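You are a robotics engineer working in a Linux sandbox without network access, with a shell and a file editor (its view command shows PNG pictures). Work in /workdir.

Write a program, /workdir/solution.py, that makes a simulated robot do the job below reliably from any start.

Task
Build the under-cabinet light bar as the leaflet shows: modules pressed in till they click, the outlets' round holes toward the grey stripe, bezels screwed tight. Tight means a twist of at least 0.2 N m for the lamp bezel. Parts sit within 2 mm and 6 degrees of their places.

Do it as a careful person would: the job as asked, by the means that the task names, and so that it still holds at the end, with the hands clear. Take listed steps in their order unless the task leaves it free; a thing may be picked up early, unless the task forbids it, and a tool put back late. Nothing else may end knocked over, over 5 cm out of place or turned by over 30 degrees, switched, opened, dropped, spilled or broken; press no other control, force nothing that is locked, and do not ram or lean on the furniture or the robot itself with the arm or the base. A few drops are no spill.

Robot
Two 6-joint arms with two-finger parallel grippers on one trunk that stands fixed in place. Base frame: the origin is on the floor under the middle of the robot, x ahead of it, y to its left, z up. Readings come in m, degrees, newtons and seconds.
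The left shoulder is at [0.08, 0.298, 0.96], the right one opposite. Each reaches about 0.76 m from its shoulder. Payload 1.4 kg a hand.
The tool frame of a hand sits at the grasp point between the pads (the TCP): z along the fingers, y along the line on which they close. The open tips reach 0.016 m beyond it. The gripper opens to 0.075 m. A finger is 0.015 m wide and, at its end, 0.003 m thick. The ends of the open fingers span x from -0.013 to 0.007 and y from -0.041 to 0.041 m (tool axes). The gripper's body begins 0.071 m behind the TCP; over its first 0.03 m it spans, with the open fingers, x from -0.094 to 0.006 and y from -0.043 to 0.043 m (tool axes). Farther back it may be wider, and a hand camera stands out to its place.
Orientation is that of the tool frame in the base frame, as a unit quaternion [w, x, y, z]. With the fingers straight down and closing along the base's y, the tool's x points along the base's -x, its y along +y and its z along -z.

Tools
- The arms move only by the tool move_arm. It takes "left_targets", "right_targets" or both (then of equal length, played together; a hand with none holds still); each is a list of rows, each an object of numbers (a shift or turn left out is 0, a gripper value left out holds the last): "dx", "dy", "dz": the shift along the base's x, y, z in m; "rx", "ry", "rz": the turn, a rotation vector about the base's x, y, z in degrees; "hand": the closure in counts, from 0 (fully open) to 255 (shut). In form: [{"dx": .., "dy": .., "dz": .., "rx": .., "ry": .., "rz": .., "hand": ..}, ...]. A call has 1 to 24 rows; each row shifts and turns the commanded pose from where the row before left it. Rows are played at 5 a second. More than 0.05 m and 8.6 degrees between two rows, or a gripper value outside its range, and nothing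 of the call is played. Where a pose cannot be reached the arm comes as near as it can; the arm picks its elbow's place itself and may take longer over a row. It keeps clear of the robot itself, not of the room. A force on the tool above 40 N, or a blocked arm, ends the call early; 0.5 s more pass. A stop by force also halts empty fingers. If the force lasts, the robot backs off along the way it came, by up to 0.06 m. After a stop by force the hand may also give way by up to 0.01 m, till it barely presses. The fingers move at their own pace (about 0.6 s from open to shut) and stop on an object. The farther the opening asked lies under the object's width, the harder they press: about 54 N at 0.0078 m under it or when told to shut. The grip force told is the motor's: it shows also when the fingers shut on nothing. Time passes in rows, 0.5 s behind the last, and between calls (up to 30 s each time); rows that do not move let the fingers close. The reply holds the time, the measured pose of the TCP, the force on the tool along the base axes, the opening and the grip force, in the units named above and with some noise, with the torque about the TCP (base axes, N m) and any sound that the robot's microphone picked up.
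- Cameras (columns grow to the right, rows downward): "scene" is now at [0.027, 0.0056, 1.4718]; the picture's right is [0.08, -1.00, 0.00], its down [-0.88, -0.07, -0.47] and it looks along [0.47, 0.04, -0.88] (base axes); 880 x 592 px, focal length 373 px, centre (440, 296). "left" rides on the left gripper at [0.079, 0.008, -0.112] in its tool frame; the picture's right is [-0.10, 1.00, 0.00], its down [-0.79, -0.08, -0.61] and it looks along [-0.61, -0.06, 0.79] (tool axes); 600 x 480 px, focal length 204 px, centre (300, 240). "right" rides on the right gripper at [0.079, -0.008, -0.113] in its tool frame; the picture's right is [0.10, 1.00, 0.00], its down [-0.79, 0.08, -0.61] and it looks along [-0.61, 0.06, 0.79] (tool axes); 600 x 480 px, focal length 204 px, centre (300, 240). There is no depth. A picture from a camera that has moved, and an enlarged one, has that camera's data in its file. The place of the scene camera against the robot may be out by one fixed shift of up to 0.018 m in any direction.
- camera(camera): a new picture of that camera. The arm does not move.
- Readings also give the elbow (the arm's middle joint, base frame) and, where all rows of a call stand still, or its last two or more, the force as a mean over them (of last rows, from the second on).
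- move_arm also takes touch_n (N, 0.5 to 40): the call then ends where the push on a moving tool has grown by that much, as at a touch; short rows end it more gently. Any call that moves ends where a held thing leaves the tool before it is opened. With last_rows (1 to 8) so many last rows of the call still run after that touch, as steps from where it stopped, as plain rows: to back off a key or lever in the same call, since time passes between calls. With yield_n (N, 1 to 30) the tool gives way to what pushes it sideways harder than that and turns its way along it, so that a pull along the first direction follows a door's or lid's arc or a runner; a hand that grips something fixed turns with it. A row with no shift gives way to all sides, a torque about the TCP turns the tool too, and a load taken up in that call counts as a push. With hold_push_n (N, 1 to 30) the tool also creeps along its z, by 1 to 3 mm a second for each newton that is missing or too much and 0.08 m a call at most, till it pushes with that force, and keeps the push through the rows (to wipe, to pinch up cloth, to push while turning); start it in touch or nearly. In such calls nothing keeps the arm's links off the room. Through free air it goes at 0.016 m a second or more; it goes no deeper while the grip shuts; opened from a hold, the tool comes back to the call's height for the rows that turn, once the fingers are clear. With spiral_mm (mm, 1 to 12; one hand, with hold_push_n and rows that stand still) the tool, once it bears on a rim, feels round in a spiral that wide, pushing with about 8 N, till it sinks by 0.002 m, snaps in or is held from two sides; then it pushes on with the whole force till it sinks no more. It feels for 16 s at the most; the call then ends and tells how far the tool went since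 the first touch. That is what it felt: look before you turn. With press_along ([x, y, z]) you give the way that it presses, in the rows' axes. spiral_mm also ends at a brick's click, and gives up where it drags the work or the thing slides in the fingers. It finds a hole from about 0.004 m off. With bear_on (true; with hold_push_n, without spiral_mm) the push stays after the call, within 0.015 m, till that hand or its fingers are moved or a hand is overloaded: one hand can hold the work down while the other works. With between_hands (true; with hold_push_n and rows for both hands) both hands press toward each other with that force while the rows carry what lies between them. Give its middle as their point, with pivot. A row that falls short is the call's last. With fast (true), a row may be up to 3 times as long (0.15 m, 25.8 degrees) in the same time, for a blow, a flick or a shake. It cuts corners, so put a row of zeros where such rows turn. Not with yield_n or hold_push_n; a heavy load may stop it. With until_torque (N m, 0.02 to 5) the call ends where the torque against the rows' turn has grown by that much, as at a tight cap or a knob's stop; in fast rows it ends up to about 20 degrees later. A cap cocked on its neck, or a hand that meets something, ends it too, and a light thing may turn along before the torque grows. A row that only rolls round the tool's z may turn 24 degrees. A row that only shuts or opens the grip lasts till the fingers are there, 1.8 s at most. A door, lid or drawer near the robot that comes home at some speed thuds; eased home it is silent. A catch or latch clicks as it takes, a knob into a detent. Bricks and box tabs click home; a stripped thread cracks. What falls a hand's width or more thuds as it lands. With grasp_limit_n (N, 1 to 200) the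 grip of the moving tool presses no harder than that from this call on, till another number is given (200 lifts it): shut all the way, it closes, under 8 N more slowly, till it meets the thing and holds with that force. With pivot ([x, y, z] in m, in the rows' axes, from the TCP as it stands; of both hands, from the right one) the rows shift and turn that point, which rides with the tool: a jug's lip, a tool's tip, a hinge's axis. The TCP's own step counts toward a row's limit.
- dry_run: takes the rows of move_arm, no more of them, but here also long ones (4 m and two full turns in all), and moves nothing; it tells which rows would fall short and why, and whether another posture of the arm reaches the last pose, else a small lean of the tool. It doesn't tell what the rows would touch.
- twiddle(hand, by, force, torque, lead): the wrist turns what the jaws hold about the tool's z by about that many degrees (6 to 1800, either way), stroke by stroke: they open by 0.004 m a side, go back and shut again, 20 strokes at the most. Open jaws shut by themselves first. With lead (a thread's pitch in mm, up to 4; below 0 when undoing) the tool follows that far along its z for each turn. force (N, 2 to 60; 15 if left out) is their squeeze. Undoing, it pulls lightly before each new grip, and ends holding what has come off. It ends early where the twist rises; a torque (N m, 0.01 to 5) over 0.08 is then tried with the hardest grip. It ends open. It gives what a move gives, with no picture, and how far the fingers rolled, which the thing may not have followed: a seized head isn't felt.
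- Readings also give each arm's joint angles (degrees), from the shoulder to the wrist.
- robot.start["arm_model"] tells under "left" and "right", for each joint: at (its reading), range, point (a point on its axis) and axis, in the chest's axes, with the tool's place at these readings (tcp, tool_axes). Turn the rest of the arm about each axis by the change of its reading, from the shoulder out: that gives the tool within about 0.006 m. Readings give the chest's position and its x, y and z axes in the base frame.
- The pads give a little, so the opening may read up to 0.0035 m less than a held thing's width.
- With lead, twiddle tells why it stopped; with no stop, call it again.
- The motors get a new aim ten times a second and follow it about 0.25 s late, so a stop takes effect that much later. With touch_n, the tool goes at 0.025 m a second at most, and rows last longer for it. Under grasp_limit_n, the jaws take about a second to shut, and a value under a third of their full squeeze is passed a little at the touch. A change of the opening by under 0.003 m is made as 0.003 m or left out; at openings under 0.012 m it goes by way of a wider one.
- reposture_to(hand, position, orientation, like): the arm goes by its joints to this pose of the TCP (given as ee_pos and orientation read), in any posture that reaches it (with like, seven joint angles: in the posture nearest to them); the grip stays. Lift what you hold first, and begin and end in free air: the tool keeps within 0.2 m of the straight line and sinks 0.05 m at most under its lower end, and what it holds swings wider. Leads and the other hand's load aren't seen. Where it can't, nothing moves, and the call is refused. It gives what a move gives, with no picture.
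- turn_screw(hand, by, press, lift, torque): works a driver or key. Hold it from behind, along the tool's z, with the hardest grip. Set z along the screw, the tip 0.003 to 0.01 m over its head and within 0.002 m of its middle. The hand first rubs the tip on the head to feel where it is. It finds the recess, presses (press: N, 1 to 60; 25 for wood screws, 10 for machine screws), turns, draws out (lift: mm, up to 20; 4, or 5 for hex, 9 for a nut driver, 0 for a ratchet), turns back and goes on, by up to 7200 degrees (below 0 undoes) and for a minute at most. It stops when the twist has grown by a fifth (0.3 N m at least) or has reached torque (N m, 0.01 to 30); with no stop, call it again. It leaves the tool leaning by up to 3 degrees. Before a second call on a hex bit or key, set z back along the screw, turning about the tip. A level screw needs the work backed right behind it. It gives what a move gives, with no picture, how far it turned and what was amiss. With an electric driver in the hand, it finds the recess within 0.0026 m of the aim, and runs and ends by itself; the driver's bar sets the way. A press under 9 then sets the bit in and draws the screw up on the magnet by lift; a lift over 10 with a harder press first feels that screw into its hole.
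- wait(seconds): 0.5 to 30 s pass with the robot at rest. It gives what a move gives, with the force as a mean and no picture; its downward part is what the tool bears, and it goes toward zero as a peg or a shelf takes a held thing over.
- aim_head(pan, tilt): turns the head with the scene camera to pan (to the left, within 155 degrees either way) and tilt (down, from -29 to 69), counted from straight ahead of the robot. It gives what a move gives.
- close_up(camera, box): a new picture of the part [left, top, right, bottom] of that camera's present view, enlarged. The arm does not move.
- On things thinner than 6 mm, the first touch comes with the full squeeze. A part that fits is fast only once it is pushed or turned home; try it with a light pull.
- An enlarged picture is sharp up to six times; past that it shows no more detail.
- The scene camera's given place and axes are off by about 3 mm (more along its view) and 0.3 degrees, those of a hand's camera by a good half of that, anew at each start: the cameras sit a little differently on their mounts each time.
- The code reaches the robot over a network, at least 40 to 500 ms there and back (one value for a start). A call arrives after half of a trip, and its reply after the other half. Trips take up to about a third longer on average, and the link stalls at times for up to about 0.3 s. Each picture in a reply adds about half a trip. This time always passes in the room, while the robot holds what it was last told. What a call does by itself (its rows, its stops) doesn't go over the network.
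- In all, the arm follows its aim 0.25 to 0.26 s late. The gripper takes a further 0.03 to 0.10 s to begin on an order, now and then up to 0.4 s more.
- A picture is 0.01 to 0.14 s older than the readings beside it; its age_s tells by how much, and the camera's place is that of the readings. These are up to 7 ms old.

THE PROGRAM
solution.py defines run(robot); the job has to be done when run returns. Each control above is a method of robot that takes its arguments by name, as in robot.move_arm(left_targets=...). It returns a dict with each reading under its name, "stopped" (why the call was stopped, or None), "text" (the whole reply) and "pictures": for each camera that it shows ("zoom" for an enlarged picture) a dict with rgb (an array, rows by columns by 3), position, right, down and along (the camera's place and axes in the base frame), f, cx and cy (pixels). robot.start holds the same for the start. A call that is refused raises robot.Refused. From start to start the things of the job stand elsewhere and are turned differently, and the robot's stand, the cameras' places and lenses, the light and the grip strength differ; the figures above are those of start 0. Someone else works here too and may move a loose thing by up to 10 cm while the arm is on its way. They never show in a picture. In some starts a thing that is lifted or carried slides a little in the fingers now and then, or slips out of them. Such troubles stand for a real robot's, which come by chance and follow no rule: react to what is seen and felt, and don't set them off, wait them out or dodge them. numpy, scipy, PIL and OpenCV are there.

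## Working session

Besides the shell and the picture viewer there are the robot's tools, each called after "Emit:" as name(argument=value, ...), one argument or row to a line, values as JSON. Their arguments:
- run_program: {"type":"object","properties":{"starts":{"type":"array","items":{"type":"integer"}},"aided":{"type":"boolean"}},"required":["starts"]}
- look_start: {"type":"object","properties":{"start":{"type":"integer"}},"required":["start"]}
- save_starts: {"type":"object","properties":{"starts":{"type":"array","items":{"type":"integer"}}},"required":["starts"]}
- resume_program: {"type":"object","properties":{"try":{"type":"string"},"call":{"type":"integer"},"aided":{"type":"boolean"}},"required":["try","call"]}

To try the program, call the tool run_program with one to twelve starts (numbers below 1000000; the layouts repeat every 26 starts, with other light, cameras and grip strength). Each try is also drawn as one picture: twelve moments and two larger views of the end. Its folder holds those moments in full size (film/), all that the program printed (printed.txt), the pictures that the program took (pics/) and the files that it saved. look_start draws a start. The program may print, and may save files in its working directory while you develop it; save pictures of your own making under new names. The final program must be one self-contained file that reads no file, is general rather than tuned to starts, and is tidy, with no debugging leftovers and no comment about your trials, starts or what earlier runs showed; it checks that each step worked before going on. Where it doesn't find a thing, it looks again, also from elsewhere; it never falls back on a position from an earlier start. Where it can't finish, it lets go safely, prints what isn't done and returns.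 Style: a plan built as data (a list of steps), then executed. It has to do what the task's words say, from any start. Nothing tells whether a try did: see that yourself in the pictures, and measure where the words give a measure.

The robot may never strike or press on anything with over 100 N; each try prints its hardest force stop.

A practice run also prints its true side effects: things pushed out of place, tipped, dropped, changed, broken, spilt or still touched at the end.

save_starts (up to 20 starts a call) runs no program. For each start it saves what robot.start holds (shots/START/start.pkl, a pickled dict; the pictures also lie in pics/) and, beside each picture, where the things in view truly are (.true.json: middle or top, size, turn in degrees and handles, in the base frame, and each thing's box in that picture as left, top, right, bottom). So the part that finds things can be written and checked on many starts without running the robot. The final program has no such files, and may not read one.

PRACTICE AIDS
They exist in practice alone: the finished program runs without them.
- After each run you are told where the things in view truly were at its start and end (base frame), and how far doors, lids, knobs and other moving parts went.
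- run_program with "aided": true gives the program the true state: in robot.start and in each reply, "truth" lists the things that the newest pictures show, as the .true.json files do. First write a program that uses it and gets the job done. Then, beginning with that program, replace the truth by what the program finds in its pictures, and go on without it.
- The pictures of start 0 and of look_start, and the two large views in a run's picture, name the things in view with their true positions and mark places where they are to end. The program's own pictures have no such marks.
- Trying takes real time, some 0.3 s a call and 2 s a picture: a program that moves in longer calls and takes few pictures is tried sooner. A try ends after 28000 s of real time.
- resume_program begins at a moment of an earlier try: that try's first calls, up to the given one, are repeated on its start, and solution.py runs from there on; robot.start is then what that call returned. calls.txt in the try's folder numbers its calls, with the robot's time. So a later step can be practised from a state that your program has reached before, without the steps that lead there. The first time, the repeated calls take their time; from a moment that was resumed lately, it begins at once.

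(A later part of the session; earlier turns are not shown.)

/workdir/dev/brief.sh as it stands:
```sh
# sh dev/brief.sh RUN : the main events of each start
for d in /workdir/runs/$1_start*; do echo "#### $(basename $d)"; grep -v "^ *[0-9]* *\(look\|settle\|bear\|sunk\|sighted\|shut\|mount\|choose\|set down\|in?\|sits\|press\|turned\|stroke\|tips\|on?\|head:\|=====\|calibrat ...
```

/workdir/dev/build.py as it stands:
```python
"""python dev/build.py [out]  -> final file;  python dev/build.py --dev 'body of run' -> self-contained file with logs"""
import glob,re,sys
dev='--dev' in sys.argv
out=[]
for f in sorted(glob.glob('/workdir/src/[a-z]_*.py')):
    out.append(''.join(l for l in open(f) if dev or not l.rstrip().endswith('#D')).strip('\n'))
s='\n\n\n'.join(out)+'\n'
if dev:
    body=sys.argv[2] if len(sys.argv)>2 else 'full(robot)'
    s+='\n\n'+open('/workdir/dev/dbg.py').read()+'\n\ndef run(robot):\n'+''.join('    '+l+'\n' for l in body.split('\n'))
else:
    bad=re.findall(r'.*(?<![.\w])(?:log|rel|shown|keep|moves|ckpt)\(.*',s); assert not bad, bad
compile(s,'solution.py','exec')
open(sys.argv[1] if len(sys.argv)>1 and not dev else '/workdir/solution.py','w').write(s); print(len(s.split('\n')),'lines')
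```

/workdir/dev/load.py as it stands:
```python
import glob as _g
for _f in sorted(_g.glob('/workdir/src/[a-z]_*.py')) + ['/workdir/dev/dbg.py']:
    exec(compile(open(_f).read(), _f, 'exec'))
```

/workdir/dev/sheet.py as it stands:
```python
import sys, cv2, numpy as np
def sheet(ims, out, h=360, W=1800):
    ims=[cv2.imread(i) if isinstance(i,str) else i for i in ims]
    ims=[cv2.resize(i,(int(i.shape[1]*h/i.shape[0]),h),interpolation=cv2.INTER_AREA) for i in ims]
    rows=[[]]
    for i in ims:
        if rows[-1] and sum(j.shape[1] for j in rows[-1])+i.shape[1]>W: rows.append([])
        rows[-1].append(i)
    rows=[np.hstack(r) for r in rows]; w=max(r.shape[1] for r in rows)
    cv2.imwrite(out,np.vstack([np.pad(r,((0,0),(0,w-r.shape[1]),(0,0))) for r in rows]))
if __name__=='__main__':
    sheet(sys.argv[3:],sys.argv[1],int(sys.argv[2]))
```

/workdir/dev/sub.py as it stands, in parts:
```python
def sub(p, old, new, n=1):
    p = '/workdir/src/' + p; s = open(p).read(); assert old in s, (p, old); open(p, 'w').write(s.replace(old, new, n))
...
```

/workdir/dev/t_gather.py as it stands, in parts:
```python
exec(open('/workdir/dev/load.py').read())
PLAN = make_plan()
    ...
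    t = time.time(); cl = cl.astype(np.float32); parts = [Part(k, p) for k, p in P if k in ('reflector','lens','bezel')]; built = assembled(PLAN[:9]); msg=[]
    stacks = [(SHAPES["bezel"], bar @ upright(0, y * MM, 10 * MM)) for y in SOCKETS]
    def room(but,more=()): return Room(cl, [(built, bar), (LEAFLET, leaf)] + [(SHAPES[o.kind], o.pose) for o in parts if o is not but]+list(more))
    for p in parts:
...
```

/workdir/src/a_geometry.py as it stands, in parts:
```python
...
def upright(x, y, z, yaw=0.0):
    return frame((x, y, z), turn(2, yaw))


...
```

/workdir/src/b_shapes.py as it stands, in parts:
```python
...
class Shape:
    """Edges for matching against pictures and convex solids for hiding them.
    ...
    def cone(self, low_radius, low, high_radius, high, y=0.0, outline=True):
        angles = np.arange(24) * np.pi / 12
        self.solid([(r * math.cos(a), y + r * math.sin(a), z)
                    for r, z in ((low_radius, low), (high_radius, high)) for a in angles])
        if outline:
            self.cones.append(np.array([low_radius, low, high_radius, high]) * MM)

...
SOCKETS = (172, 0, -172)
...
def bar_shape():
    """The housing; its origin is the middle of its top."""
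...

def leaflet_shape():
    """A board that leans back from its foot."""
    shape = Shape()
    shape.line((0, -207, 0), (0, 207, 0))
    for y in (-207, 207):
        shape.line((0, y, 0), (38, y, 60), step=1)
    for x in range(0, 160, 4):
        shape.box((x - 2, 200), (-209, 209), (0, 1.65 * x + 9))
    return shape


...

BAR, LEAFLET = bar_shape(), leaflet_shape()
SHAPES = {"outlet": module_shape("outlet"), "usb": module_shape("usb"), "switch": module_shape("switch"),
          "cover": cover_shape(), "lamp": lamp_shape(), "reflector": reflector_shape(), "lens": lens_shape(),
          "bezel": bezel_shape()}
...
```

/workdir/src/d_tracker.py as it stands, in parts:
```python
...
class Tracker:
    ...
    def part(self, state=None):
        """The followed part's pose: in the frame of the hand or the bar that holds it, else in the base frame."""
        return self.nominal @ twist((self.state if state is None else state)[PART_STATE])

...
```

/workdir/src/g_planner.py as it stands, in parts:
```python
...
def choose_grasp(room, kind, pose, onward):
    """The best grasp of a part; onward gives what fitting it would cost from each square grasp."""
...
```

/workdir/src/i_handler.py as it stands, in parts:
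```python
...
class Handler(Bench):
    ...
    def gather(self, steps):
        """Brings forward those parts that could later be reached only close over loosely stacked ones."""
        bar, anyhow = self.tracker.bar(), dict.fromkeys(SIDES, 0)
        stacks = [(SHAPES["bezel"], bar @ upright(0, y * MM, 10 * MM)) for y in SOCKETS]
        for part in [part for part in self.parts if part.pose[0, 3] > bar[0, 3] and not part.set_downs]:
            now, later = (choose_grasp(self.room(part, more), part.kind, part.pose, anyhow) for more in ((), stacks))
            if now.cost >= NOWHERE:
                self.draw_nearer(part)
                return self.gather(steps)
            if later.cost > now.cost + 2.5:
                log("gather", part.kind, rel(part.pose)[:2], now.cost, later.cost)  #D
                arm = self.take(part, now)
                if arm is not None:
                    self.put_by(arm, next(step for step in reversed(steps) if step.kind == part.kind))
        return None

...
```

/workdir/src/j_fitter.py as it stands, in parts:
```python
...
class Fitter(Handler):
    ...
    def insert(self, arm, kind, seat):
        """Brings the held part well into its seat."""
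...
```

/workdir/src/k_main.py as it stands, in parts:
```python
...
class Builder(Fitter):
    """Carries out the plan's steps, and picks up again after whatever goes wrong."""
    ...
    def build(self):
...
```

```bash
cd /workdir; python - <<'E'
import sys; sys.path.insert(0,'/workdir/dev')
from sub import sub
sub('b_shapes.py','''def leaflet_shape():''','''def stacks_shape():
    """The space to keep out of, round the loosely stacked lamp parts."""
    shape = Shape()
    for y in SOCKETS:
        shape.cone(38, 0, 38, 48, y=y)
    return shape


def leaflet_shape():''')
sub('b_shapes.py','BAR, LEAFLET = bar_shape(), leaflet_shape()','BAR, STACKS, LEAFLET = bar_shape(), stacks_shape(), leaflet_shape()')
sub('i_handler.py','''        stacks = [(SHAPES["bezel"], bar @ upright(0, y * MM, 10 * MM)) for y in SOCKETS]
''','')
sub('i_handler.py','''            now, later = (choose_grasp(self.room(part, more), part.kind, part.pose, anyhow) for more in ((), stacks))''','''            now, later = (choose_grasp(room, part.kind, part.pose, anyhow)
                          for room in (self.room(part), self.room(part, [(STACKS, bar)])))''')
E
sed -i 's/stacks = .*/stacks=[(STACKS,bar)]/; /^p=Part/,$d' dev/t_gather.py; python dev/t_gather.py
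```

```text
0 | 0s | bez(644,57) 0.8>1.8 | bez(644,312) 0.0>0.0 | ref(640,439) 0.0>0.0 | ref(545,396) 0.0>0.0
1 | 0s | bez(596,387) 0.0>0.0 | ref(580,-206) 0.0>0.0 | bez(629,144) 0.0>0.0 | ref(621,211) 0.1>1.7
2 | 0s | len(526,-290) 0.0>0.0 | bez(629,17) 0.3>3.5 | len(689,-333) 0.0>0.0 | bez(639,160) 0.0>0.8 | ref(634,-100) 0.4>1.9
3 | 0s | bez(636,427) 0.0>0.0
4 | 0s | bez(627,-25) 0.0>1.4 | bez(613,285) 0.0>0.0
5 | 3s | bez(632,-144) 0.0>0.0 | bez(622,-25) 0.1>1.8 | len(647,-234) 0.0>1.1 | len(769,-357) 1007.0>1007.0 | DRAG -2.2 right [-8.6 83.  29.2  9.1 -0.5 70.8] [ 2.5 -6.1 20. ] 0.6s | bez(730,169) 0.0>0.0 | ref(623,107) 0.0>0.2
6 | 0s | len(564,-237) 0.0>0.0 | bez(637,79) 0.0>1.5 | bez(532,387) 0.0>0.0 | bez(630,308) 0.0>0.0
7 | 2s | bez(685,-20) 5.7>22.1 | bez(700,185) 0.0>0.0
8 | 0s | bez(686,-52) 3.3>3.8 | len(641,-305) 0.0>0.0 | bez(610,328) 0.0>0.0 | bez(769,322) 3.2>3.2 | ref(668,249) 0.0>1.2
9 | 0s | len(654,-244) 0.0>0.0 | bez(670,35) 1.3>11.5 | bez(709,353) 0.0>0.0 | bez(673,220) 0.0>3.8
10 | 0s | bez(679,-4) 6.2>21.0 | len(679,-235) 0.0>0.4 | bez(673,87) 0.3>5.2 | bez(764,196) 1.2>1.2
11 | 0s | bez(539,-340) 0.0>0.0 | len(615,-307) 0.0>0.0 | len(628,-189) 0.0>1.5 | bez(565,256) 0.0>0.0
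```

```bash
cd /workdir; python dev/build.py --dev
```

```text
2407 lines
```

Emit:
run_program(
  starts=[1,4,5,9],
)

```text
start 1: the program ran to its end; ended at 2194 s after 1169 calls; force stops 0; side effects: none; picture: runs/032_start1/film.png
truly, at the start (base frame, m): reflector middle [0.427, 0.264, 0.746], turned -72.0 degrees; frosted lens middle [0.337, -0.138, 0.746], turned -119.0 degrees; reflector middle [0.622, 0.212, 0.746], turned 98.0 degrees; frosted lens middle [0.317, -0.206, 0.746], turned -95.0 degrees; reflector middle [0.581, -0.207, 0.746], turned 59.0 degrees; frosted lens middle [0.415, -0.195, 0.746], turned -36.0 degrees; end cover middle [0.312, 0.017, 0.755], turned 107.0 degrees; end cover middle [0.637, 0.263, 0.755], turned 91.0 degrees; lamp module middle [0.361, -0.04, 0.75], turned -91.0 degrees; lamp bezel middle [0.629, 0.144, 0.759], turned 2.0 degrees; lamp module middle [0.384, 0.101, 0.75], turned -170.0 degrees; lamp bezel middle [0.342, 0.264, 0.759], turned 133.0 degrees; lamp module middle [0.493, 0.352, 0.75], turned 146.0 degrees; lamp bezel middle [0.596, 0.388, 0.759], turned 149.0 degrees; outlet module middle [0.428, 0.032, 0.756], turned -33.0 degrees; outlet module middle [0.663, -0.23, 0.756], turned 78.0 degrees
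truly, at the end (base frame, m): frosted lens middle [0.53, 0.243, 0.802], turned -69.0 degrees; frosted lens middle [0.527, 0.07, 0.802], turned -65.0 degrees; frosted lens middle [0.525, -0.102, 0.802], turned -37.0 degrees; end cover middle [0.524, -0.153, 0.758], turned -91.0 degrees; end cover middle [0.529, 0.294, 0.758], turned 89.0 degrees; lamp bezel middle [0.525, -0.101, 0.793], turned -24.0 degrees; lamp bezel middle [0.527, 0.071, 0.793], turned 118.0 degrees; lamp bezel middle [0.529, 0.243, 0.793], turned 131.0 degrees; outlet module middle [0.528, 0.181, 0.768], turned -90.0 degrees; outlet module middle [0.528, 0.133, 0.768], turned -90.0 degrees; charger module middle [0.526, 0.009, 0.768], turned 90.0 degrees; switch module middle [0.526, -0.039, 0.768], turned -91.0 degrees; blue border tile middle [0.437, 0.511, 0.745], turned -2.0 degrees; yellow border tile middle [0.437, 0.567, 0.745], turned -1.0 degrees; yellow border tile middle [0.438, 0.455, 0.745], turned 0.0 degrees; blue border tile middle [0.437, 0.623, 0.745], turned 2.0 degrees

start 4: the program ran to its end; ended at 2143 s after 1241 calls; force stops 0; side effects: none; picture: runs/032_start4/film.png
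truly, at the start (base frame, m): reflector middle [0.435, 0.034, 0.746], turned 171.0 degrees; frosted lens middle [0.427, -0.122, 0.746], turned 31.0 degrees; reflector middle [0.366, -0.248, 0.746], turned -160.0 degrees; frosted lens middle [0.403, -0.051, 0.746], turned -96.0 degrees; reflector middle [0.304, -0.167, 0.746], turned 159.0 degrees; frosted lens middle [0.373, -0.315, 0.746], turned -118.0 degrees; end cover middle [0.285, -0.262, 0.755], turned 1.0 degrees; end cover middle [0.35, 0.21, 0.755], turned 95.0 degrees; lamp module middle [0.463, 0.288, 0.75], turned 57.0 degrees; lamp bezel middle [0.347, 0.05, 0.759], turned 43.0 degrees; lamp module middle [0.252, 0.023, 0.75], turned 166.0 degrees; lamp bezel middle [0.614, 0.285, 0.759], turned -55.0 degrees; lamp module middle [0.341, -0.1, 0.75], turned 111.0 degrees; lamp bezel middle [0.627, -0.025, 0.759], turned -78.0 degrees; outlet module middle [0.628, -0.111, 0.756], turned 75.0 degrees; outlet module middle [0.665, -0.276, 0.756], turned 9.0 degrees
truly, at the end (base frame, m): frosted lens middle [0.526, -0.029, 0.802], turned 29.0 degrees; frosted lens middle [0.529, 0.142, 0.802], turned -69.0 degrees; reflector middle [0.526, -0.03, 0.794], turned 148.0 degrees; frosted lens middle [0.525, -0.201, 0.802], turned -112.0 degrees; end cover middle [0.524, -0.253, 0.758], turned -91.0 degrees; end cover middle [0.528, 0.194, 0.758], turned 89.0 degrees; lamp bezel middle [0.525, -0.201, 0.793], turned 10.0 degrees; lamp module middle [0.526, -0.029, 0.783], turned 126.0 degrees; lamp bezel middle [0.528, 0.143, 0.793], turned -78.0 degrees; lamp bezel middle [0.526, -0.029, 0.793], turned -68.0 degrees; outlet module middle [0.527, 0.081, 0.768], turned -91.0 degrees; outlet module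 middle [0.527, 0.033, 0.768], turned -90.0 degrees; charger module middle [0.526, -0.091, 0.768], turned 90.0 degrees; switch module middle [0.525, -0.139, 0.768], turned 89.0 degrees; blue border tile middle [0.437, 0.523, 0.745], turned 2.0 degrees; yellow border tile middle [0.437, 0.467, 0.745], turned -1.0 degrees

start 5: the program ran to its end; ended at 1656 s after 1113 calls; force stops 0; side effects: none; picture: runs/032_start5/film.png
truly, at the start (base frame, m): reflector middle [0.624, 0.109, 0.746], turned 134.0 degrees; frosted lens middle [0.768, -0.358, 0.746], turned 172.0 degrees; reflector middle [0.406, -0.002, 0.746], turned -128.0 degrees; frosted lens middle [0.377, -0.22, 0.746], turned -110.0 degrees; reflector middle [0.434, -0.151, 0.746], turned -90.0 degrees; frosted lens middle [0.647, -0.235, 0.746], turned -17.0 degrees; end cover middle [0.453, -0.385, 0.755], turned 8.0 degrees; end cover middle [0.579, 0.23, 0.755], turned 1.0 degrees; lamp module middle [0.328, 0.066, 0.75], turned -13.0 degrees; lamp bezel middle [0.731, 0.17, 0.759], turned 31.0 degrees; lamp module middle [0.451, -0.098, 0.75], turned -174.0 degrees; lamp bezel middle [0.623, -0.026, 0.759], turned -93.0 degrees; lamp module middle [0.305, 0.159, 0.75], turned -36.0 degrees; lamp bezel middle [0.633, -0.144, 0.759], turned -80.0 degrees; outlet module middle [0.357, -0.135, 0.756], turned 27.0 degrees; outlet module middle [0.649, -0.328, 0.756], turned 18.0 degrees
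truly, at the end (base frame, m): frosted lens middle [0.525, -0.251, 0.802], turned -177.0 degrees; frosted lens middle [0.513, 0.093, 0.802], turned -78.0 degrees; frosted lens middle [0.519, -0.079, 0.802], turned -16.0 degrees; end cover middle [0.527, -0.303, 0.758], turned -88.0 degrees; end cover middle [0.511, 0.144, 0.758], turned 92.0 degrees; lamp bezel middle [0.524, -0.251, 0.793], turned -47.0 degrees; lamp bezel middle [0.513, 0.093, 0.793], turned -100.0 degrees; lamp bezel middle [0.519, -0.079, 0.793], turned -66.0 degrees; outlet module middle [0.515, 0.031, 0.768], turned -87.0 degrees; outlet module middle [0.516, -0.017, 0.768], turned -88.0 degrees; charger module middle [0.521, -0.141, 0.768], turned 92.0 degrees; switch module middle [0.522, -0.189, 0.768], turned 92.0 degrees; blue border tile middle [0.437, 0.473, 0.745], turned 2.0 degrees; yellow border tile middle [0.437, 0.417, 0.745], turned -1.0 degrees; blue border tile middle [0.437, 0.361, 0.745], turned -2.0 degrees; yellow border tile middle [0.522, 0.473, 0.745], turned 3.0 degrees

start 9: the program ran to its end; ended at 1778 s after 1219 calls; force stops 0; side effects: none; picture: runs/032_start9/film.png
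truly, at the start (base frame, m): reflector middle [0.391, 0.141, 0.746], turned 143.0 degrees; frosted lens middle [0.429, 0.036, 0.746], turned -136.0 degrees; reflector middle [0.397, 0.246, 0.746], turned -73.0 degrees; frosted lens middle [0.489, -0.202, 0.746], turned 108.0 degrees; reflector middle [0.397, -0.152, 0.746], turned -155.0 degrees; frosted lens middle [0.655, -0.244, 0.746], turned -80.0 degrees; end cover middle [0.386, -0.037, 0.755], turned -103.0 degrees; end cover middle [0.317, 0.162, 0.755], turned -17.0 degrees; lamp module middle [0.432, 0.311, 0.75], turned -164.0 degrees; lamp bezel middle [0.71, 0.353, 0.759], turned 22.0 degrees; lamp module middle [0.326, 0.429, 0.75], turned 86.0 degrees; lamp bezel middle [0.674, 0.22, 0.759], turned 75.0 degrees; lamp module middle [0.559, 0.37, 0.75], turned 173.0 degrees; lamp bezel middle [0.67, 0.034, 0.759], turned 175.0 degrees; outlet module middle [0.689, -0.154, 0.756], turned -150.0 degrees; outlet module middle [0.678, -0.07, 0.756], turned 124.0 degrees
truly, at the end (base frame, m): frosted lens middle [0.575, 0.243, 0.802], turned -113.0 degrees; frosted lens middle [0.575, 0.07, 0.802], turned 118.0 degrees; reflector middle [0.574, -0.101, 0.794], turned -160.0 degrees; frosted lens middle [0.574, -0.101, 0.802], turned -62.0 degrees; end cover middle [0.574, -0.153, 0.758], turned -90.0 degrees; end cover middle [0.575, 0.294, 0.758], turned 90.0 degrees; lamp module middle [0.574, -0.101, 0.783], turned 119.0 degrees; lamp bezel middle [0.574, 0.071, 0.793], turned -15.0 degrees; lamp bezel middle [0.574, -0.101, 0.793], turned 20.0 degrees; lamp bezel middle [0.575, 0.243, 0.793], turned 178.0 degrees; outlet module middle [0.574, 0.181, 0.768], turned -90.0 degrees; outlet module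 middle [0.574, 0.133, 0.768], turned -90.0 degrees; charger module middle [0.574, 0.009, 0.768], turned 89.0 degrees; switch module middle [0.574, -0.039, 0.768], turned 90.0 degrees; blue border tile middle [0.487, 0.511, 0.745], turned -2.0 degrees; yellow border tile middle [0.487, 0.567, 0.745], turned -1.0 degrees
```

```bash
cd /workdir; sed -i 's/\\|calibrated\\)/\\|calibrated\\|beneath\\)/; s/heard: snap/heard: snap\\|torque grew/' dev/brief.sh; sh dev/brief.sh 032 170; grep -h beneath runs/032_*/out.txt
```

```text
#### 032_start1
  30 survey 18 cover(628,275) cover(309,24)? outlet(666,-219) outlet(425,41) usb(488,-253) switch(611,70) lamp(380,109) lamp(359,-33) lamp(483,362) reflector(583,-196) re
left lens: the fingers didn't get hold of the lens
 622 survey 7 lens(319,-196) lens(340,-127) lens(417,-182) bezel(581,403) bezel(330,273) bezel(622,161)
1169 FINISHED
0:45@30 1:118@68 2:240@133 3:310@172 4:448@245 5:517@285 6:646@352 7:716@393 8:781@434 9:858@478 10:918@514 11:981@553 12:1048@591 t1:1089@609 13:1216@683 14:1388@795 15:1451@833 16:1696@940 17:1924@1044 18:2177@1163 
#### 032_start4
  30 survey 18 cover(358,207) cover(288,-263) outlet(633,-116) outlet(668,-281) usb(645,-365) switch(514,-365) lamp(258,20) lamp(473,284) lamp(345,-102) reflector(308,-16
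 435 gather bezel [633.1 -30.3] 0.20914134018668462 2.7442947572536243
 825   ** stopped in row 5 (right hand): the held thing left the tool; the commanded pose is now the measured one
middle bezel: the right arm was stopped: stopped in row 5 (right hand): the held thing left the tool; the commanded pose is now the measured one
 826 LOST bezel [314.1 140.1 757.7  -0.6   0.4  40.4]
 838 survey 2 bezel(351,45) bezel(302,137)
 852   ** stopped in row 5 (right hand): the held thing left the tool; the commanded pose is now the measured one
middle bezel: the right arm was stopped: stopped in row 5 (right hand): the held thing left the tool; the commanded pose is now the measured one
 853 LOST bezel [305.1 138.  765.1   0.3   0.3   0.1]
 865 survey 2 bezel(351,45) bezel(302,134)
right bezel: the right lens needs another look
1016 survey 1 bezel(351,-59)
right lens: the lens lies askew
1039 survey 1 lens(525,-209) bezel(352,-59)
right lens: the lens lies askew
1097 survey 1 lens(526,-209) bezel(352,-60)
1241 FINISHED
0:42@30 1:120@79 2:181@116 3:289@178 4:399@239 5:461@280 6:518@318 7:577@356 8:643@396 9:700@435 10:798@493 11:856@530 12:906@565 13:971@608 14:1056@666 15:1110@705 16:1333@811 t1:1365@825 t2:1418@852 17:1669@979 t3:1696@997 t4:1754@1029 t5:1840@1087 17:1909@1132 18:2130@1236 
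#### 032_start5
  30 survey 18 cover(576,230) cover(450,-384) outlet(646,-327) outlet(354,-134) usb(307,-214) switch(442,-249) lamp(326,66) lamp(302,160) lamp(449,-96) reflector(431,-150
 451 drag right -3.9 [ 776.5 -357.1  760.8  -73.9   95.   -24.5] [-34.9   2.8  -0. ]
 460   touch [ 0.5 -1.4 -2.8]
 461   drawn [-32.7   1.5  -3.7]
 473 survey 9 reflector(431,-153) reflector(404,-4) reflector(624,103) lens(374,-222) lens(732,-359) lens(644,-238) bezel(630,-148) bezel(621,-29) bezel(730,164)
1113 FINISHED
0:33@30 1:118@93 2:186@147 3:243@190 4:328@252 5:377@288 6:419@324 7:474@366 8:536@412 9:579@451 10:662@508 11:702@543 12:753@582 13:816@632 14:866@674 15:946@737 16:1184@868 17:1387@977 18:1646@1108 
#### 032_start9
  30 survey 20 cover(388,-26)? cover(316,171) outlet(682,-54) outlet(695,-138) usb(468,-125) switch(573,-255) lamp(320,437) lamp(429,321) lamp(554,382) reflector(401,-141
 547 gather bezel [671.9  49.9] 1.144354792459998 7.618008611768057
 564   ** stopped in row 5 (left hand): the held thing left the tool; the commanded pose is now the measured one
left reflector: the left arm was stopped: stopped in row 5 (left hand): the held thing left the tool; the commanded pose is now the measured one
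 565 LOST bezel [669.9  60.6 753.2   0.1   0.7   0.1]
 577 survey 12 reflector(404,-138) reflector(389,154) reflector(393,260) lens(431,50) lens(498,-185) lens(665,-223) bezel(670,57) bezel(702,375) bezel(670,242)
 577 gather bezel [670.4  57.9] 0.4953367993501759 4.863777125142661
 639 gather bezel [670.7 242. ] 0.019080402450036935 3.1570048725749
1219 FINISHED
0:33@30 1:125@101 2:212@162 3:295@223 4:398@292 5:496@363 6:551@404 7:602@443 8:654@485 9:738@547 t1:771@564 10:878@639 11:948@695 12:995@732 13:1069@793 14:1116@834 15:1167@876 16:1365@984 17:1562@1096 18:1766@1213 
 661   beneath reflector 0.82 yellow 0.34 [-0.1 -0.3  0.3 -0.  -0.  -0. ]
 703   beneath reflector 0.80 yellow 0.06 [ 0.1  0.   0.4 -0.1  0.   0. ]
 815   beneath reflector 0.82 yellow 0.53 [ 0.1 -1.  -0.1  0.1  0.1  0. ]
 854   beneath lens 0.72 yellow 0.03 [ 0.2  0.1 -0.1  0.9  2.7 -0. ]
 958   beneath lens 0.72 yellow 0.03 [-0.2 -0.1  0.2  1.6  2.6 -0. ]
1062   beneath lens 0.72 yellow 0.04 [ 0.9  1.3  0.5 -0.1  0.2  0. ]
 586   beneath reflector 0.79 yellow 0.20 [-0.1 -2.   0.6  0.1 -0.3  0. ]
 628   beneath reflector 0.84 yellow 0.63 [0.2 0.1 0.2 0.  0.1 0. ]
 683   beneath reflector 0.88 yellow 0.41 [ 0.2  0.1  0.3 -0.  -0.1  0. ]
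 725   beneath lens 0.68 yellow 0.03 [-0.7  0.6  1.2  0.   1.2  0. ]
 887   beneath lens 0.75 yellow 0.05 [-0.   0.1 -0.1 -1.5  2.   0. ]
 997   beneath lens 0.48 yellow 0.06 [-3.2 -0.3 -0.1 -1.   0.3  0. ]
1056   beneath reflector 0.84 yellow 0.43 [-0.6 -0.6  0.2  0.  -0.   0. ]
1114   beneath reflector 0.86 yellow 0.46 [-0.3 -0.3 -0.   0.1 -0.   0. ]
1150   beneath lens 0.67 yellow 0.06 [ 0.1  0.2  0.2 -0.7  2.6 -0. ]
 606   beneath reflector 0.84 yellow 0.14 [-0.5 -1.1  0.5  0.1 -0.1  0. ]
 654   beneath reflector 0.82 yellow 0.63 [-0.1 -0.8  0.6 -0.3 -0.1  0. ]
 718   beneath reflector 0.87 yellow 0.37 [-0.6  0.2  0.8 -0.2 -0.   0. ]
 759   beneath lens 0.85 yellow 0.03 [ 0.1 -1.5  0.3  0.1 -0.1  0. ]
 891   beneath lens 0.70 yellow 0.05 [-0.2  0.1  0.9 -1.7  1.  -0. ]
1022   beneath lens 0.63 yellow 0.05 [-0.1  0.8  0.6  1.3  2.   0. ]
 772   beneath reflector 0.85 yellow 0.30 [ 0.   0.   0.5  0.  -0.   0. ]
 812   beneath reflector 0.83 yellow 0.29 [-0.5  0.9  0.2 -0.  -0.1 -0. ]
 854   beneath reflector 0.85 yellow 0.55 [ 0.2 -0.2  0.5 -0.2  0.2 -0. ]
 898   beneath lens 0.65 yellow 0.02 [ 0.1 -1.5  0.3  0.1  0.1  0. ]
1004   beneath lens 0.79 yellow 0.02 [ 0.8  0.4  0.4 -0.4 -0.1 -0. ]
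1121   beneath lens 0.72 yellow 0.05 [ 0.1 -0.5  0.5 -1.5  0.7  0. ]
```

View /workdir/runs/032_start5/film.png

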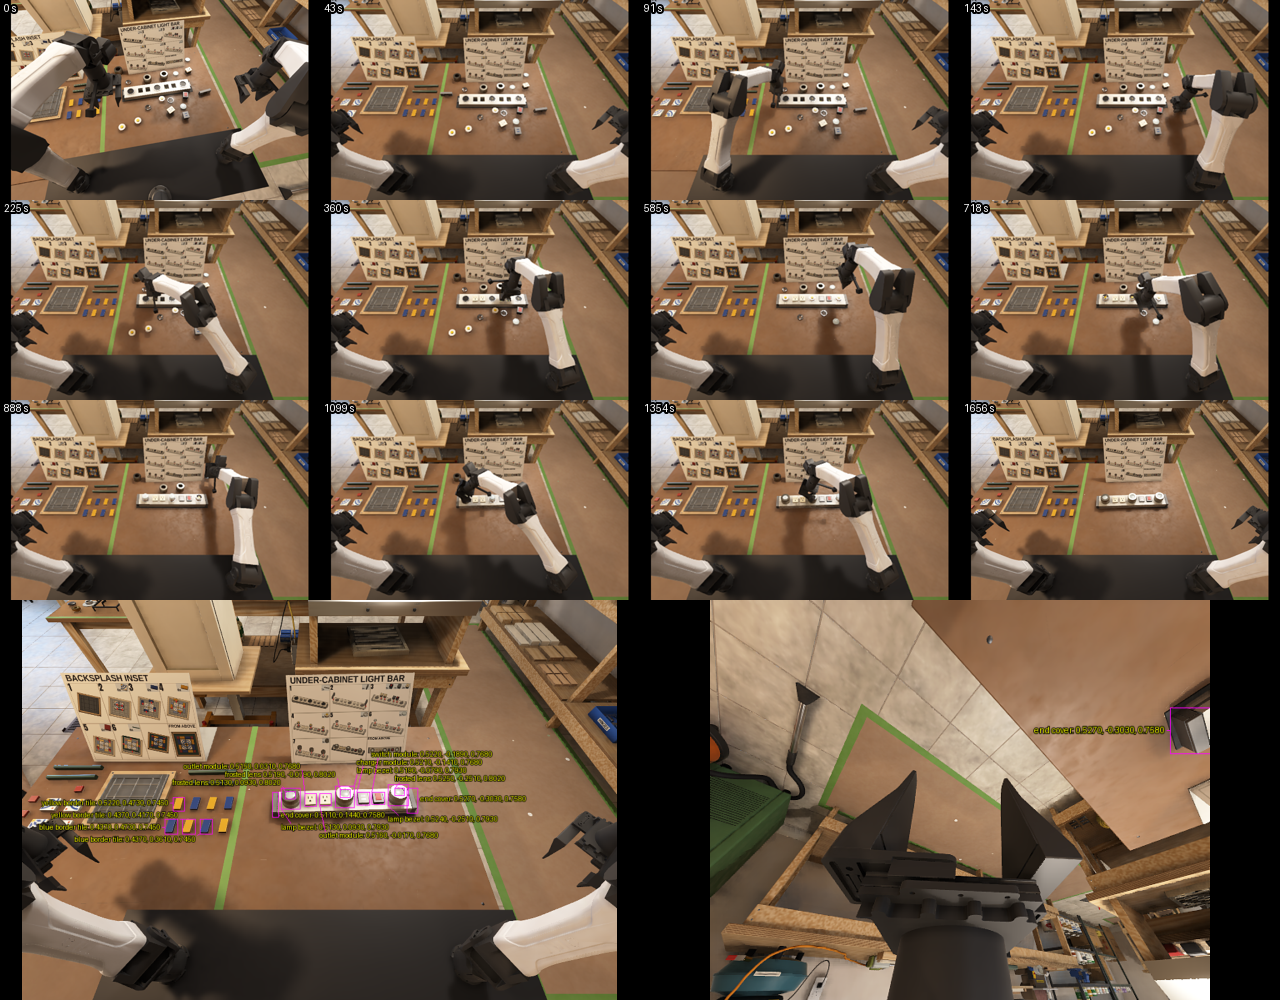

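```bash
cd /workdir; awk '$1>=990 && $1<=1135 || $1 !~ /^[0-9]/' runs/032_start4/out.txt | grep -v settle | cut -c1-140 | sed -n 3,75p; echo; awk '$1>=595 && $1<=612' runs/032_start1/out.txt | cut -c1-140
```

```text
 991   look 0.92 [ 0.2  0.1  0.1  0.   0.2 -0. ]
 991   mount cost 0.0 held [-0.9  0.2  0.1  0.1 -0.2 -0.1]
 996   look 0.86 [0.2 0.1 0.1 0.  0.2 0. ] bar 0.86 [532.1 -37.5  -1.2]
 997   look 0.48 [-3.2 -0.3 -0.1 -1.   0.3  0. ]
 997   beneath lens 0.48 yellow 0.06 [-3.2 -0.3 -0.1 -1.   0.3  0. ]
right bezel: the right lens needs another look
 997 CKPT t3 t=1696
1001   look 0.89 [0.2 0.1 0.1 0.  0.2 0. ]
1005   set down [ 0.1 -0.6  2.1 -0.   0.3  0. ]
1016 head: bar 0.86 [531.7 -37.3  -1.2] [531.7 -30.5  -1. ]
1016 survey 1 bezel(351,-59)
1016 ===== right lens
1021   look 0.61 [-3.3 -0.   1.9 -1.   7.7 -0. ] bar 0.87 [532.2 -37.8  -1.3]
1021   sits [-3.3 -0.   2.6 -1.   7.7 -0. ]
1025   look 0.65 [-3.7 -0.2  2.4 -1.2  7.9 -0.1] bar 0.88 [532.1 -37.5  -1.2]
1025   sits [-3.7 -0.2  3.2 -1.2  7.9 -0.1]
1029   look 0.87 [-3.2 -0.4  1.9 -0.8  7.5 -0.1] bar 0.86 [532.5 -37.3  -1.2]
1029   sits [-3.2 -0.4  2.6 -0.8  7.5 -0.1]
right lens: the lens lies askew
1029 CKPT t4 t=1754
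1039 head: bar 0.86 [531.7 -37.4  -1.2] [531.7 -30.5  -1. ]
1039 survey 1 lens(525,-209) bezel(352,-59)
1039 ===== right lens
1039 choose lens [ 525.6 -209.5   -1.3] right [ 0.1 54.  10.  15.   0. ]
1044   look 0.80 [-0.8  0.2 -0.3  0.1  0.3  0. ] bar 0.88 [531.6 -37.5  -1.2]
1044   sighted lens [-0.8  0.2 -0.3  0.1  0.3 -0. ] facing 1.00
1047   look 0.83 [-0.8  0.2 -0.3  0.   0.3  0. ]
1048   shut 37.3
1050   look 0.81 [ 0.3 -0.1 -0.3 -0.5  0.  -0. ]
1050   mount cost 0.0 held [ 0.5 -0.  -1.6 -0.4 -0.1  0.3]
1055   look 0.85 [ 0.2 -0.  -0.3 -0.1  0.1 -0. ] bar 0.88 [531.9 -37.1  -1.2]
1056   look 0.84 [-0.6 -0.6  0.2  0.  -0.   0. ]
1056   beneath reflector 0.84 yellow 0.43 [-0.6 -0.6  0.2  0.  -0.   0. ]
1059   look 0.81 [ 0.3 -0.1 -0.4 -0.5  0.  -0. ] bar 0.90 [531.6 -37.   -1.2]
1062   bear [-3.8 -2.1  1.9 -2.   7.1 -0. ] [ 0.  0. -3.]
1063   bear [-1.7 -1.4  1.6 -2.   7.3 -0. ] [ 1.5  0.6 -3. ]
1064   bear [-1.5 -1.3  1.5 -1.9  7.2 -0. ] [ 2.1  0.9 -3. ]
1065   bear [-1.2 -1.1  1.7 -1.9  7.1 -0. ] [ 2.8  1.2 -3. ]
1066   bear [-1.  -1.   1.6 -1.9  7.1 -0. ] [ 3.5  1.3 -3. ]
1067   bear [-0.7 -0.8  1.7 -1.9  7.  -0. ] [ 4.1  1.5 -3. ]
1068   bear [-0.4 -1.3  1.  -0.6  0.5 -0.1] [ 1.1  0.4 -3. ]
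1069   sunk [-0.9 -1.5  0.6 -0.7  0.6  0. ] 0.0
1072   look 0.64 [ 0.9  0.2 -2.2 -0.2  3.3  0.1] bar 0.87 [531.8 -37.2  -1.2]
1072   in? [-0.5 -0.2 -0.3 -0.2  3.7 -0. ]
1078   look 0.58 [-1.1 -0.4  0.2 -0.4  5.2  0. ] bar 0.88 [532.5 -36.8  -1.2]
1078   sits [-1.1 -0.4  0.2 -0.4  5.2 -0. ]
1083   look 0.71 [-2.1 -0.6  1.7 -1.3  8.7  0. ] bar 0.88 [532.6 -36.9  -1.3]
1083   sits [-2.1 -0.6  1.7 -1.3  8.7  0. ]
1087   look 0.83 [-2.7 -0.5  2.5 -1.9  8.7  0. ] bar 0.82 [532.7 -36.7  -1.3]
1087   sits [-2.7 -0.5  2.5 -1.9  8.7  0. ]
right lens: the lens lies askew
1087 CKPT t5 t=1840
1097 head: bar 0.86 [531.8 -37.4  -1.2] [531.7 -30.5  -1. ]
1097 survey 1 lens(526,-209) bezel(352,-60)
1097 ===== right lens
1097 choose lens [ 526.2 -209.1   -1.3] right [ 0.1 54.  10.  18.   0. ]
1102   look 0.82 [-0.8 -1.  -0.1  0.5  0.6  0. ] bar 0.88 [531.8 -37.5  -1.2]
1102   sighted lens [-0.8 -1.  -0.1  0.5  0.6 -0. ] facing 1.00
1105   look 0.86 [-0.7 -1.  -0.2  0.5  0.5  0. ]
1106   shut 37.0
1108   look 0.83 [ 0.1 -0.1 -0.3 -0.4 -0.1 -0. ]
1108   mount cost 0.1 held [-0.4  0.  -0.6 -0.3  0.1  0.4]
1113   look 0.84 [ 0.  -0.1 -0.3 -0.1 -0.1 -0. ] bar 0.87 [531.6 -37.7  -1.2]
1114   look 0.86 [-0.3 -0.3 -0.   0.1 -0.   0. ]
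1114   beneath reflector 0.86 yellow 0.46 [-0.3 -0.3 -0.   0.1 -0.   0. ]
1117   look 0.80 [ 0.3 -0.1 -0.5 -0.2 -0.2  0. ] bar 0.89 [531.8 -36.7  -1.1]
1120   bear [-2.1 -0.7  1.4 -1.6  7.  -0.2] [ 0.  0. -3.]
1121   bear [ 0.1 -0.1 -0.4 -1.6  6.8 -0.2] [ 1.6  0.4 -3. ]
1122   bear [ 0.4 -0.1 -0.3 -1.6  6.8 -0.2] [ 2.3  0.5 -3. ]
1123   bear [ 1.2 -0.1 -1.4 -0.4  0.4  0. ] [ 1.2  0.2 -3. ]
1126   look 0.80 [ 0.4  0.  -0.3  0.3 -0.7 -0. ] bar 0.88 [532.2 -36.9  -1.3]
1126   in? [ 1.4  0.9 -0.7  0.4 -0.2  0.1]
1132   look 0.65 [ 0.9  0.6 -0.   0.1 -0.1  0. ] bar 0.88 [532.4 -36.5  -1.2]

 600   look 0.92 [2.2 3.5 0.1 0.  0.  0. ] bar 0.75 [520.3  86.6   2. ]
 600   sighted lens [2.2 3.5 0.1 0.  0.  0. ] facing 1.00
 600   settle [ 4.7  0.6 16.7]
 601   settle [1.9 3.5 2.6]
 602   settle [-0.7  2.1 -1.2]
 604   look 0.91 [2.1 3.5 0.1 0.  0.  0. ]
 604   settle [-2.1  3.4 -2.3]
 605   settle [-2.7  2.5 -4.6]
 606   settle [-2.8  1.7 -5.2]
 607   settle [-1.3  0.7 -2.5]
 609   shut 0.0
 609 CKPT t1 t=1089
```

```bash
cd /workdir; awk '$1>=683 && $1<=706' runs/032_start4/out.txt | cut -c1-140; for s in 1 4 5 9; do echo "## $s"; awk '/=====/{on=($0~/lens|reflector/); if(on) printf "\n%s %s: ", $3,$4} on&&/ bear /{n++; last=$0} on&&/in\?/{sub(/.*in\? /,""); printf " (%d) in%s", n, $0; n=0} on&&/ sits /{sub(/.*sits /,""); printf " sits%s", $0}' runs/032_start$s/out.txt | tr -s ' '; done
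```

```text
 683   look 0.88 [ 0.2  0.1  0.3 -0.  -0.1  0. ]
 683   beneath reflector 0.88 yellow 0.41 [ 0.2  0.1  0.3 -0.  -0.1  0. ]
 686   look 0.83 [ 0.2 -0.1 -0.3  0.   0.2 -0. ] bar 0.93 [530.3 -37.6  -1. ]
 689   bear [-2.5 -1.   2.3 -1.5  6.9  0. ] [ 0.  0. -3.]
 690   bear [-2.2 -0.5  2.  -1.6  6.9  0.1] [ 1.5  0.4 -3. ]
 691   bear [-1.6 -0.8  2.1 -1.6  6.9  0. ] [ 2.3  0.4 -3. ]
 692   bear [-1.3  0.1  1.9 -1.4  6.8  0. ] [ 2.9  0.9 -3. ]
 693   bear [-0.6 -1.4  1.8 -1.6  6.6  0. ] [ 3.7  0.4 -3. ]
 694   bear [-0.8  1.5  2.  -1.4  6.7  0.2] [ 3.9  2.  -3. ]
 695   bear [-0.4 -0.4  1.1 -0.2  0.5  0. ] [ 1.1  0.5 -3. ]
 696   sunk [-0.9 -0.8  0.6 -0.1  0.6 -0.1] 0.0
 699   look 0.63 [ 0.9  0.1 -2.1  1.5  2.9  0.1] bar 0.91 [531.3 -38.   -1.1]
 699   in? [-0.6  0.9 -0.1  1.5  3.   0.2]
 705   look 0.55 [-1.1  0.6  0.7  1.6  4.   0. ] bar 0.92 [530.9 -37.9  -1. ]
 705   sits [-1.1  0.6  0.7  1.6  4.  -0. ]
 705 CKPT 15 t=1110
 705 ===== left bezel
 705 choose bezel [623.6 281.    0. ] left [ 0.4 72.   0.  24.   0. ]
## 1

left reflector: (6) in[ 0.2 -0.3 0.3 -0. -0. -0.1] sits[-0. -0.4 0.1 0. -0. 0. ]
middle reflector: (7) in[-0. 0.5 0.6 0.3 0. 0.1] sits[-0. 0.2 0.3 0.1 0. -0. ]
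right reflector: (6) in[ 0.5 -0.2 0. 0.1 0.3 0.1] sits[-0.2 -0.9 -0.4 0.1 -0.1 0. ]
left lens: 
left lens: (7) in[-0.4 -0.3 -0.1 1.5 1.6 0. ] sits[-0.8 1.2 1.6 3. 2.4 0. ]
middle lens: (7) in[-0.6 1.6 2.4 5.8 3.9 0.1] (7) in[-0.7 2.2 3.1 5.6 3.2 -0.2] (7) in[-0.8 2.8 3.2 5.3 3.5 -0.3] (7) in[-1. 2.7 3.7 5.7 2.6 0.3] (7) in[-0.3 0.1 1.2 -2.1 -1.1 -0.2] sits[-0. -0.4 0.8 -1.6 -0.7 0. ]
right lens: (4) in[ 1. 0.7 0.6 0.2 -0.2 0.1] sits[ 0.6 0.2 0.2 0.3 -0.9 0. ]## 4

left reflector: (5) in[-0.2 -0.3 0.1 -0.1 0.1 -0.1] sits[ 0. 0.1 0.3 -0.2 -0.1 -0. ]
middle reflector: (7) in[ 0.7 0. 0.2 -0.5 0.2 -0. ] sits[ 0.3 -0. 0.1 -0.1 -0. -0. ]
right reflector: (7) in[ 0.1 -0.1 -0. -0.3 0.2 0.2] sits[ 0.2 0.3 0. -0.1 -0.1 0. ]
left lens: (7) in[-0.9 0.9 1.8 3.6 3.2 0.2] sits[-0.3 0.8 1.1 -0.2 0.7 0. ]
middle lens: (7) in[-1.3 -0.8 2.4 -2.6 4.3 -0.2] (6) in[-0.2 -0.5 1.1 0.6 -0.6 -0.1] sits[-0.1 0.4 0.9 0.6 0.1 0. ]
right lens: (7) in[-0.6 0.9 -0.1 1.5 3. 0.2] sits[-1.1 0.6 0.7 1.6 4. -0. ]
right lens: sits[-3.3 -0. 2.6 -1. 7.7 -0. ] sits[-3.7 -0.2 3.2 -1.2 7.9 -0.1] sits[-3.2 -0.4 2.6 -0.8 7.5 -0.1]
right lens: (7) in[-0.5 -0.2 -0.3 -0.2 3.7 -0. ] sits[-1.1 -0.4 0.2 -0.4 5.2 -0. ] sits[-2.1 -0.6 1.7 -1.3 8.7 0. ] sits[-2.7 -0.5 2.5 -1.9 8.7 0. ]
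right lens: (4) in[ 1.4 0.9 -0.7 0.4 -0.2 0.1] sits[ 0.9 0.6 -0. 0.1 -0.1 0. ]## 5

left reflector: (7) in[ 0.5 -0.3 0.9 0.4 0.3 -0.1] sits[-0.2 0.4 0.3 -0. -0.1 -0. ]
middle reflector: (7) in[ 0.3 0.1 0.2 -0.2 -0.1 0.1] sits[-0.2 0.5 0.1 -0.6 -0.4 -0. ]
right reflector: (7) in[-0. -0. -0. -0.3 0.3 -0.3] sits[-0.5 -0. 0.4 -0.2 0.1 0. ]
left lens: (7) in[-0.3 1.1 2.5 3.4 1.6 0. ] (0) in[ 0.1 0.7 1. -1. -0.8 -0.1] sits[ 0.3 0.1 0.3 -0.9 -0.2 0. ]
middle lens: (6) in[ 0.4 0.9 0.8 0.2 -0.3 0.2] sits[ 0.8 -0.3 0.4 -0.2 0. 0. ]
right lens: (5) in[-0.3 0.3 0.6 1. -0.4 0.2] sits[-0.1 0.2 1.2 1.1 -0.4 -0. ]## 9

left reflector: 
left reflector: (6) in[-0.1 -0.4 0.5 -0.3 0.4 -0.2] sits[-0.1 0.1 0.3 -0.1 -0.1 0. ]
middle reflector: (7) in[ 0.1 0.1 0.4 0. 0.1 -0.1] sits[-0.5 0.8 0.3 -0. -0. 0. ]
right reflector: (7) in[ 0.7 0.6 0.3 -0.7 0.7 -0.1] sits[ 0.4 0. -0.1 -0.2 0.1 -0. ]
left lens: (7) in[ 0.4 -0.3 0.4 -0.3 -0.5 -0.1] sits[ 0.4 0.3 0.1 -0.1 -0. -0. ]
middle lens: (7) in[ 0.5 0.8 1.6 -1.4 -1.3 0.1] sits[ 0.5 0.4 0.9 -1.1 -0.9 0. ]
right lens: (7) in[ 0.4 -0.5 1.3 0.2 -1.4 0. ] sits[ 0.2 -0.3 0.6 0.1 -0.6 0. ]
```

```bash
cd /workdir; ls runs/032_start4/fits | grep -E "^0(69|70|99)"; python dev/sheet.py /tmp/s.png 400 runs/032_start4/fits/0705_look.jpg runs/032_start4/fits/0997_look.jpg runs/032_start4/fits/1029_look.jpg runs/032_start1/fits/0604_look.jpg
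```

```text
0699_look.jpg
0705_look.jpg
0991_look.jpg
0996_look.jpg
0997_look.jpg
```

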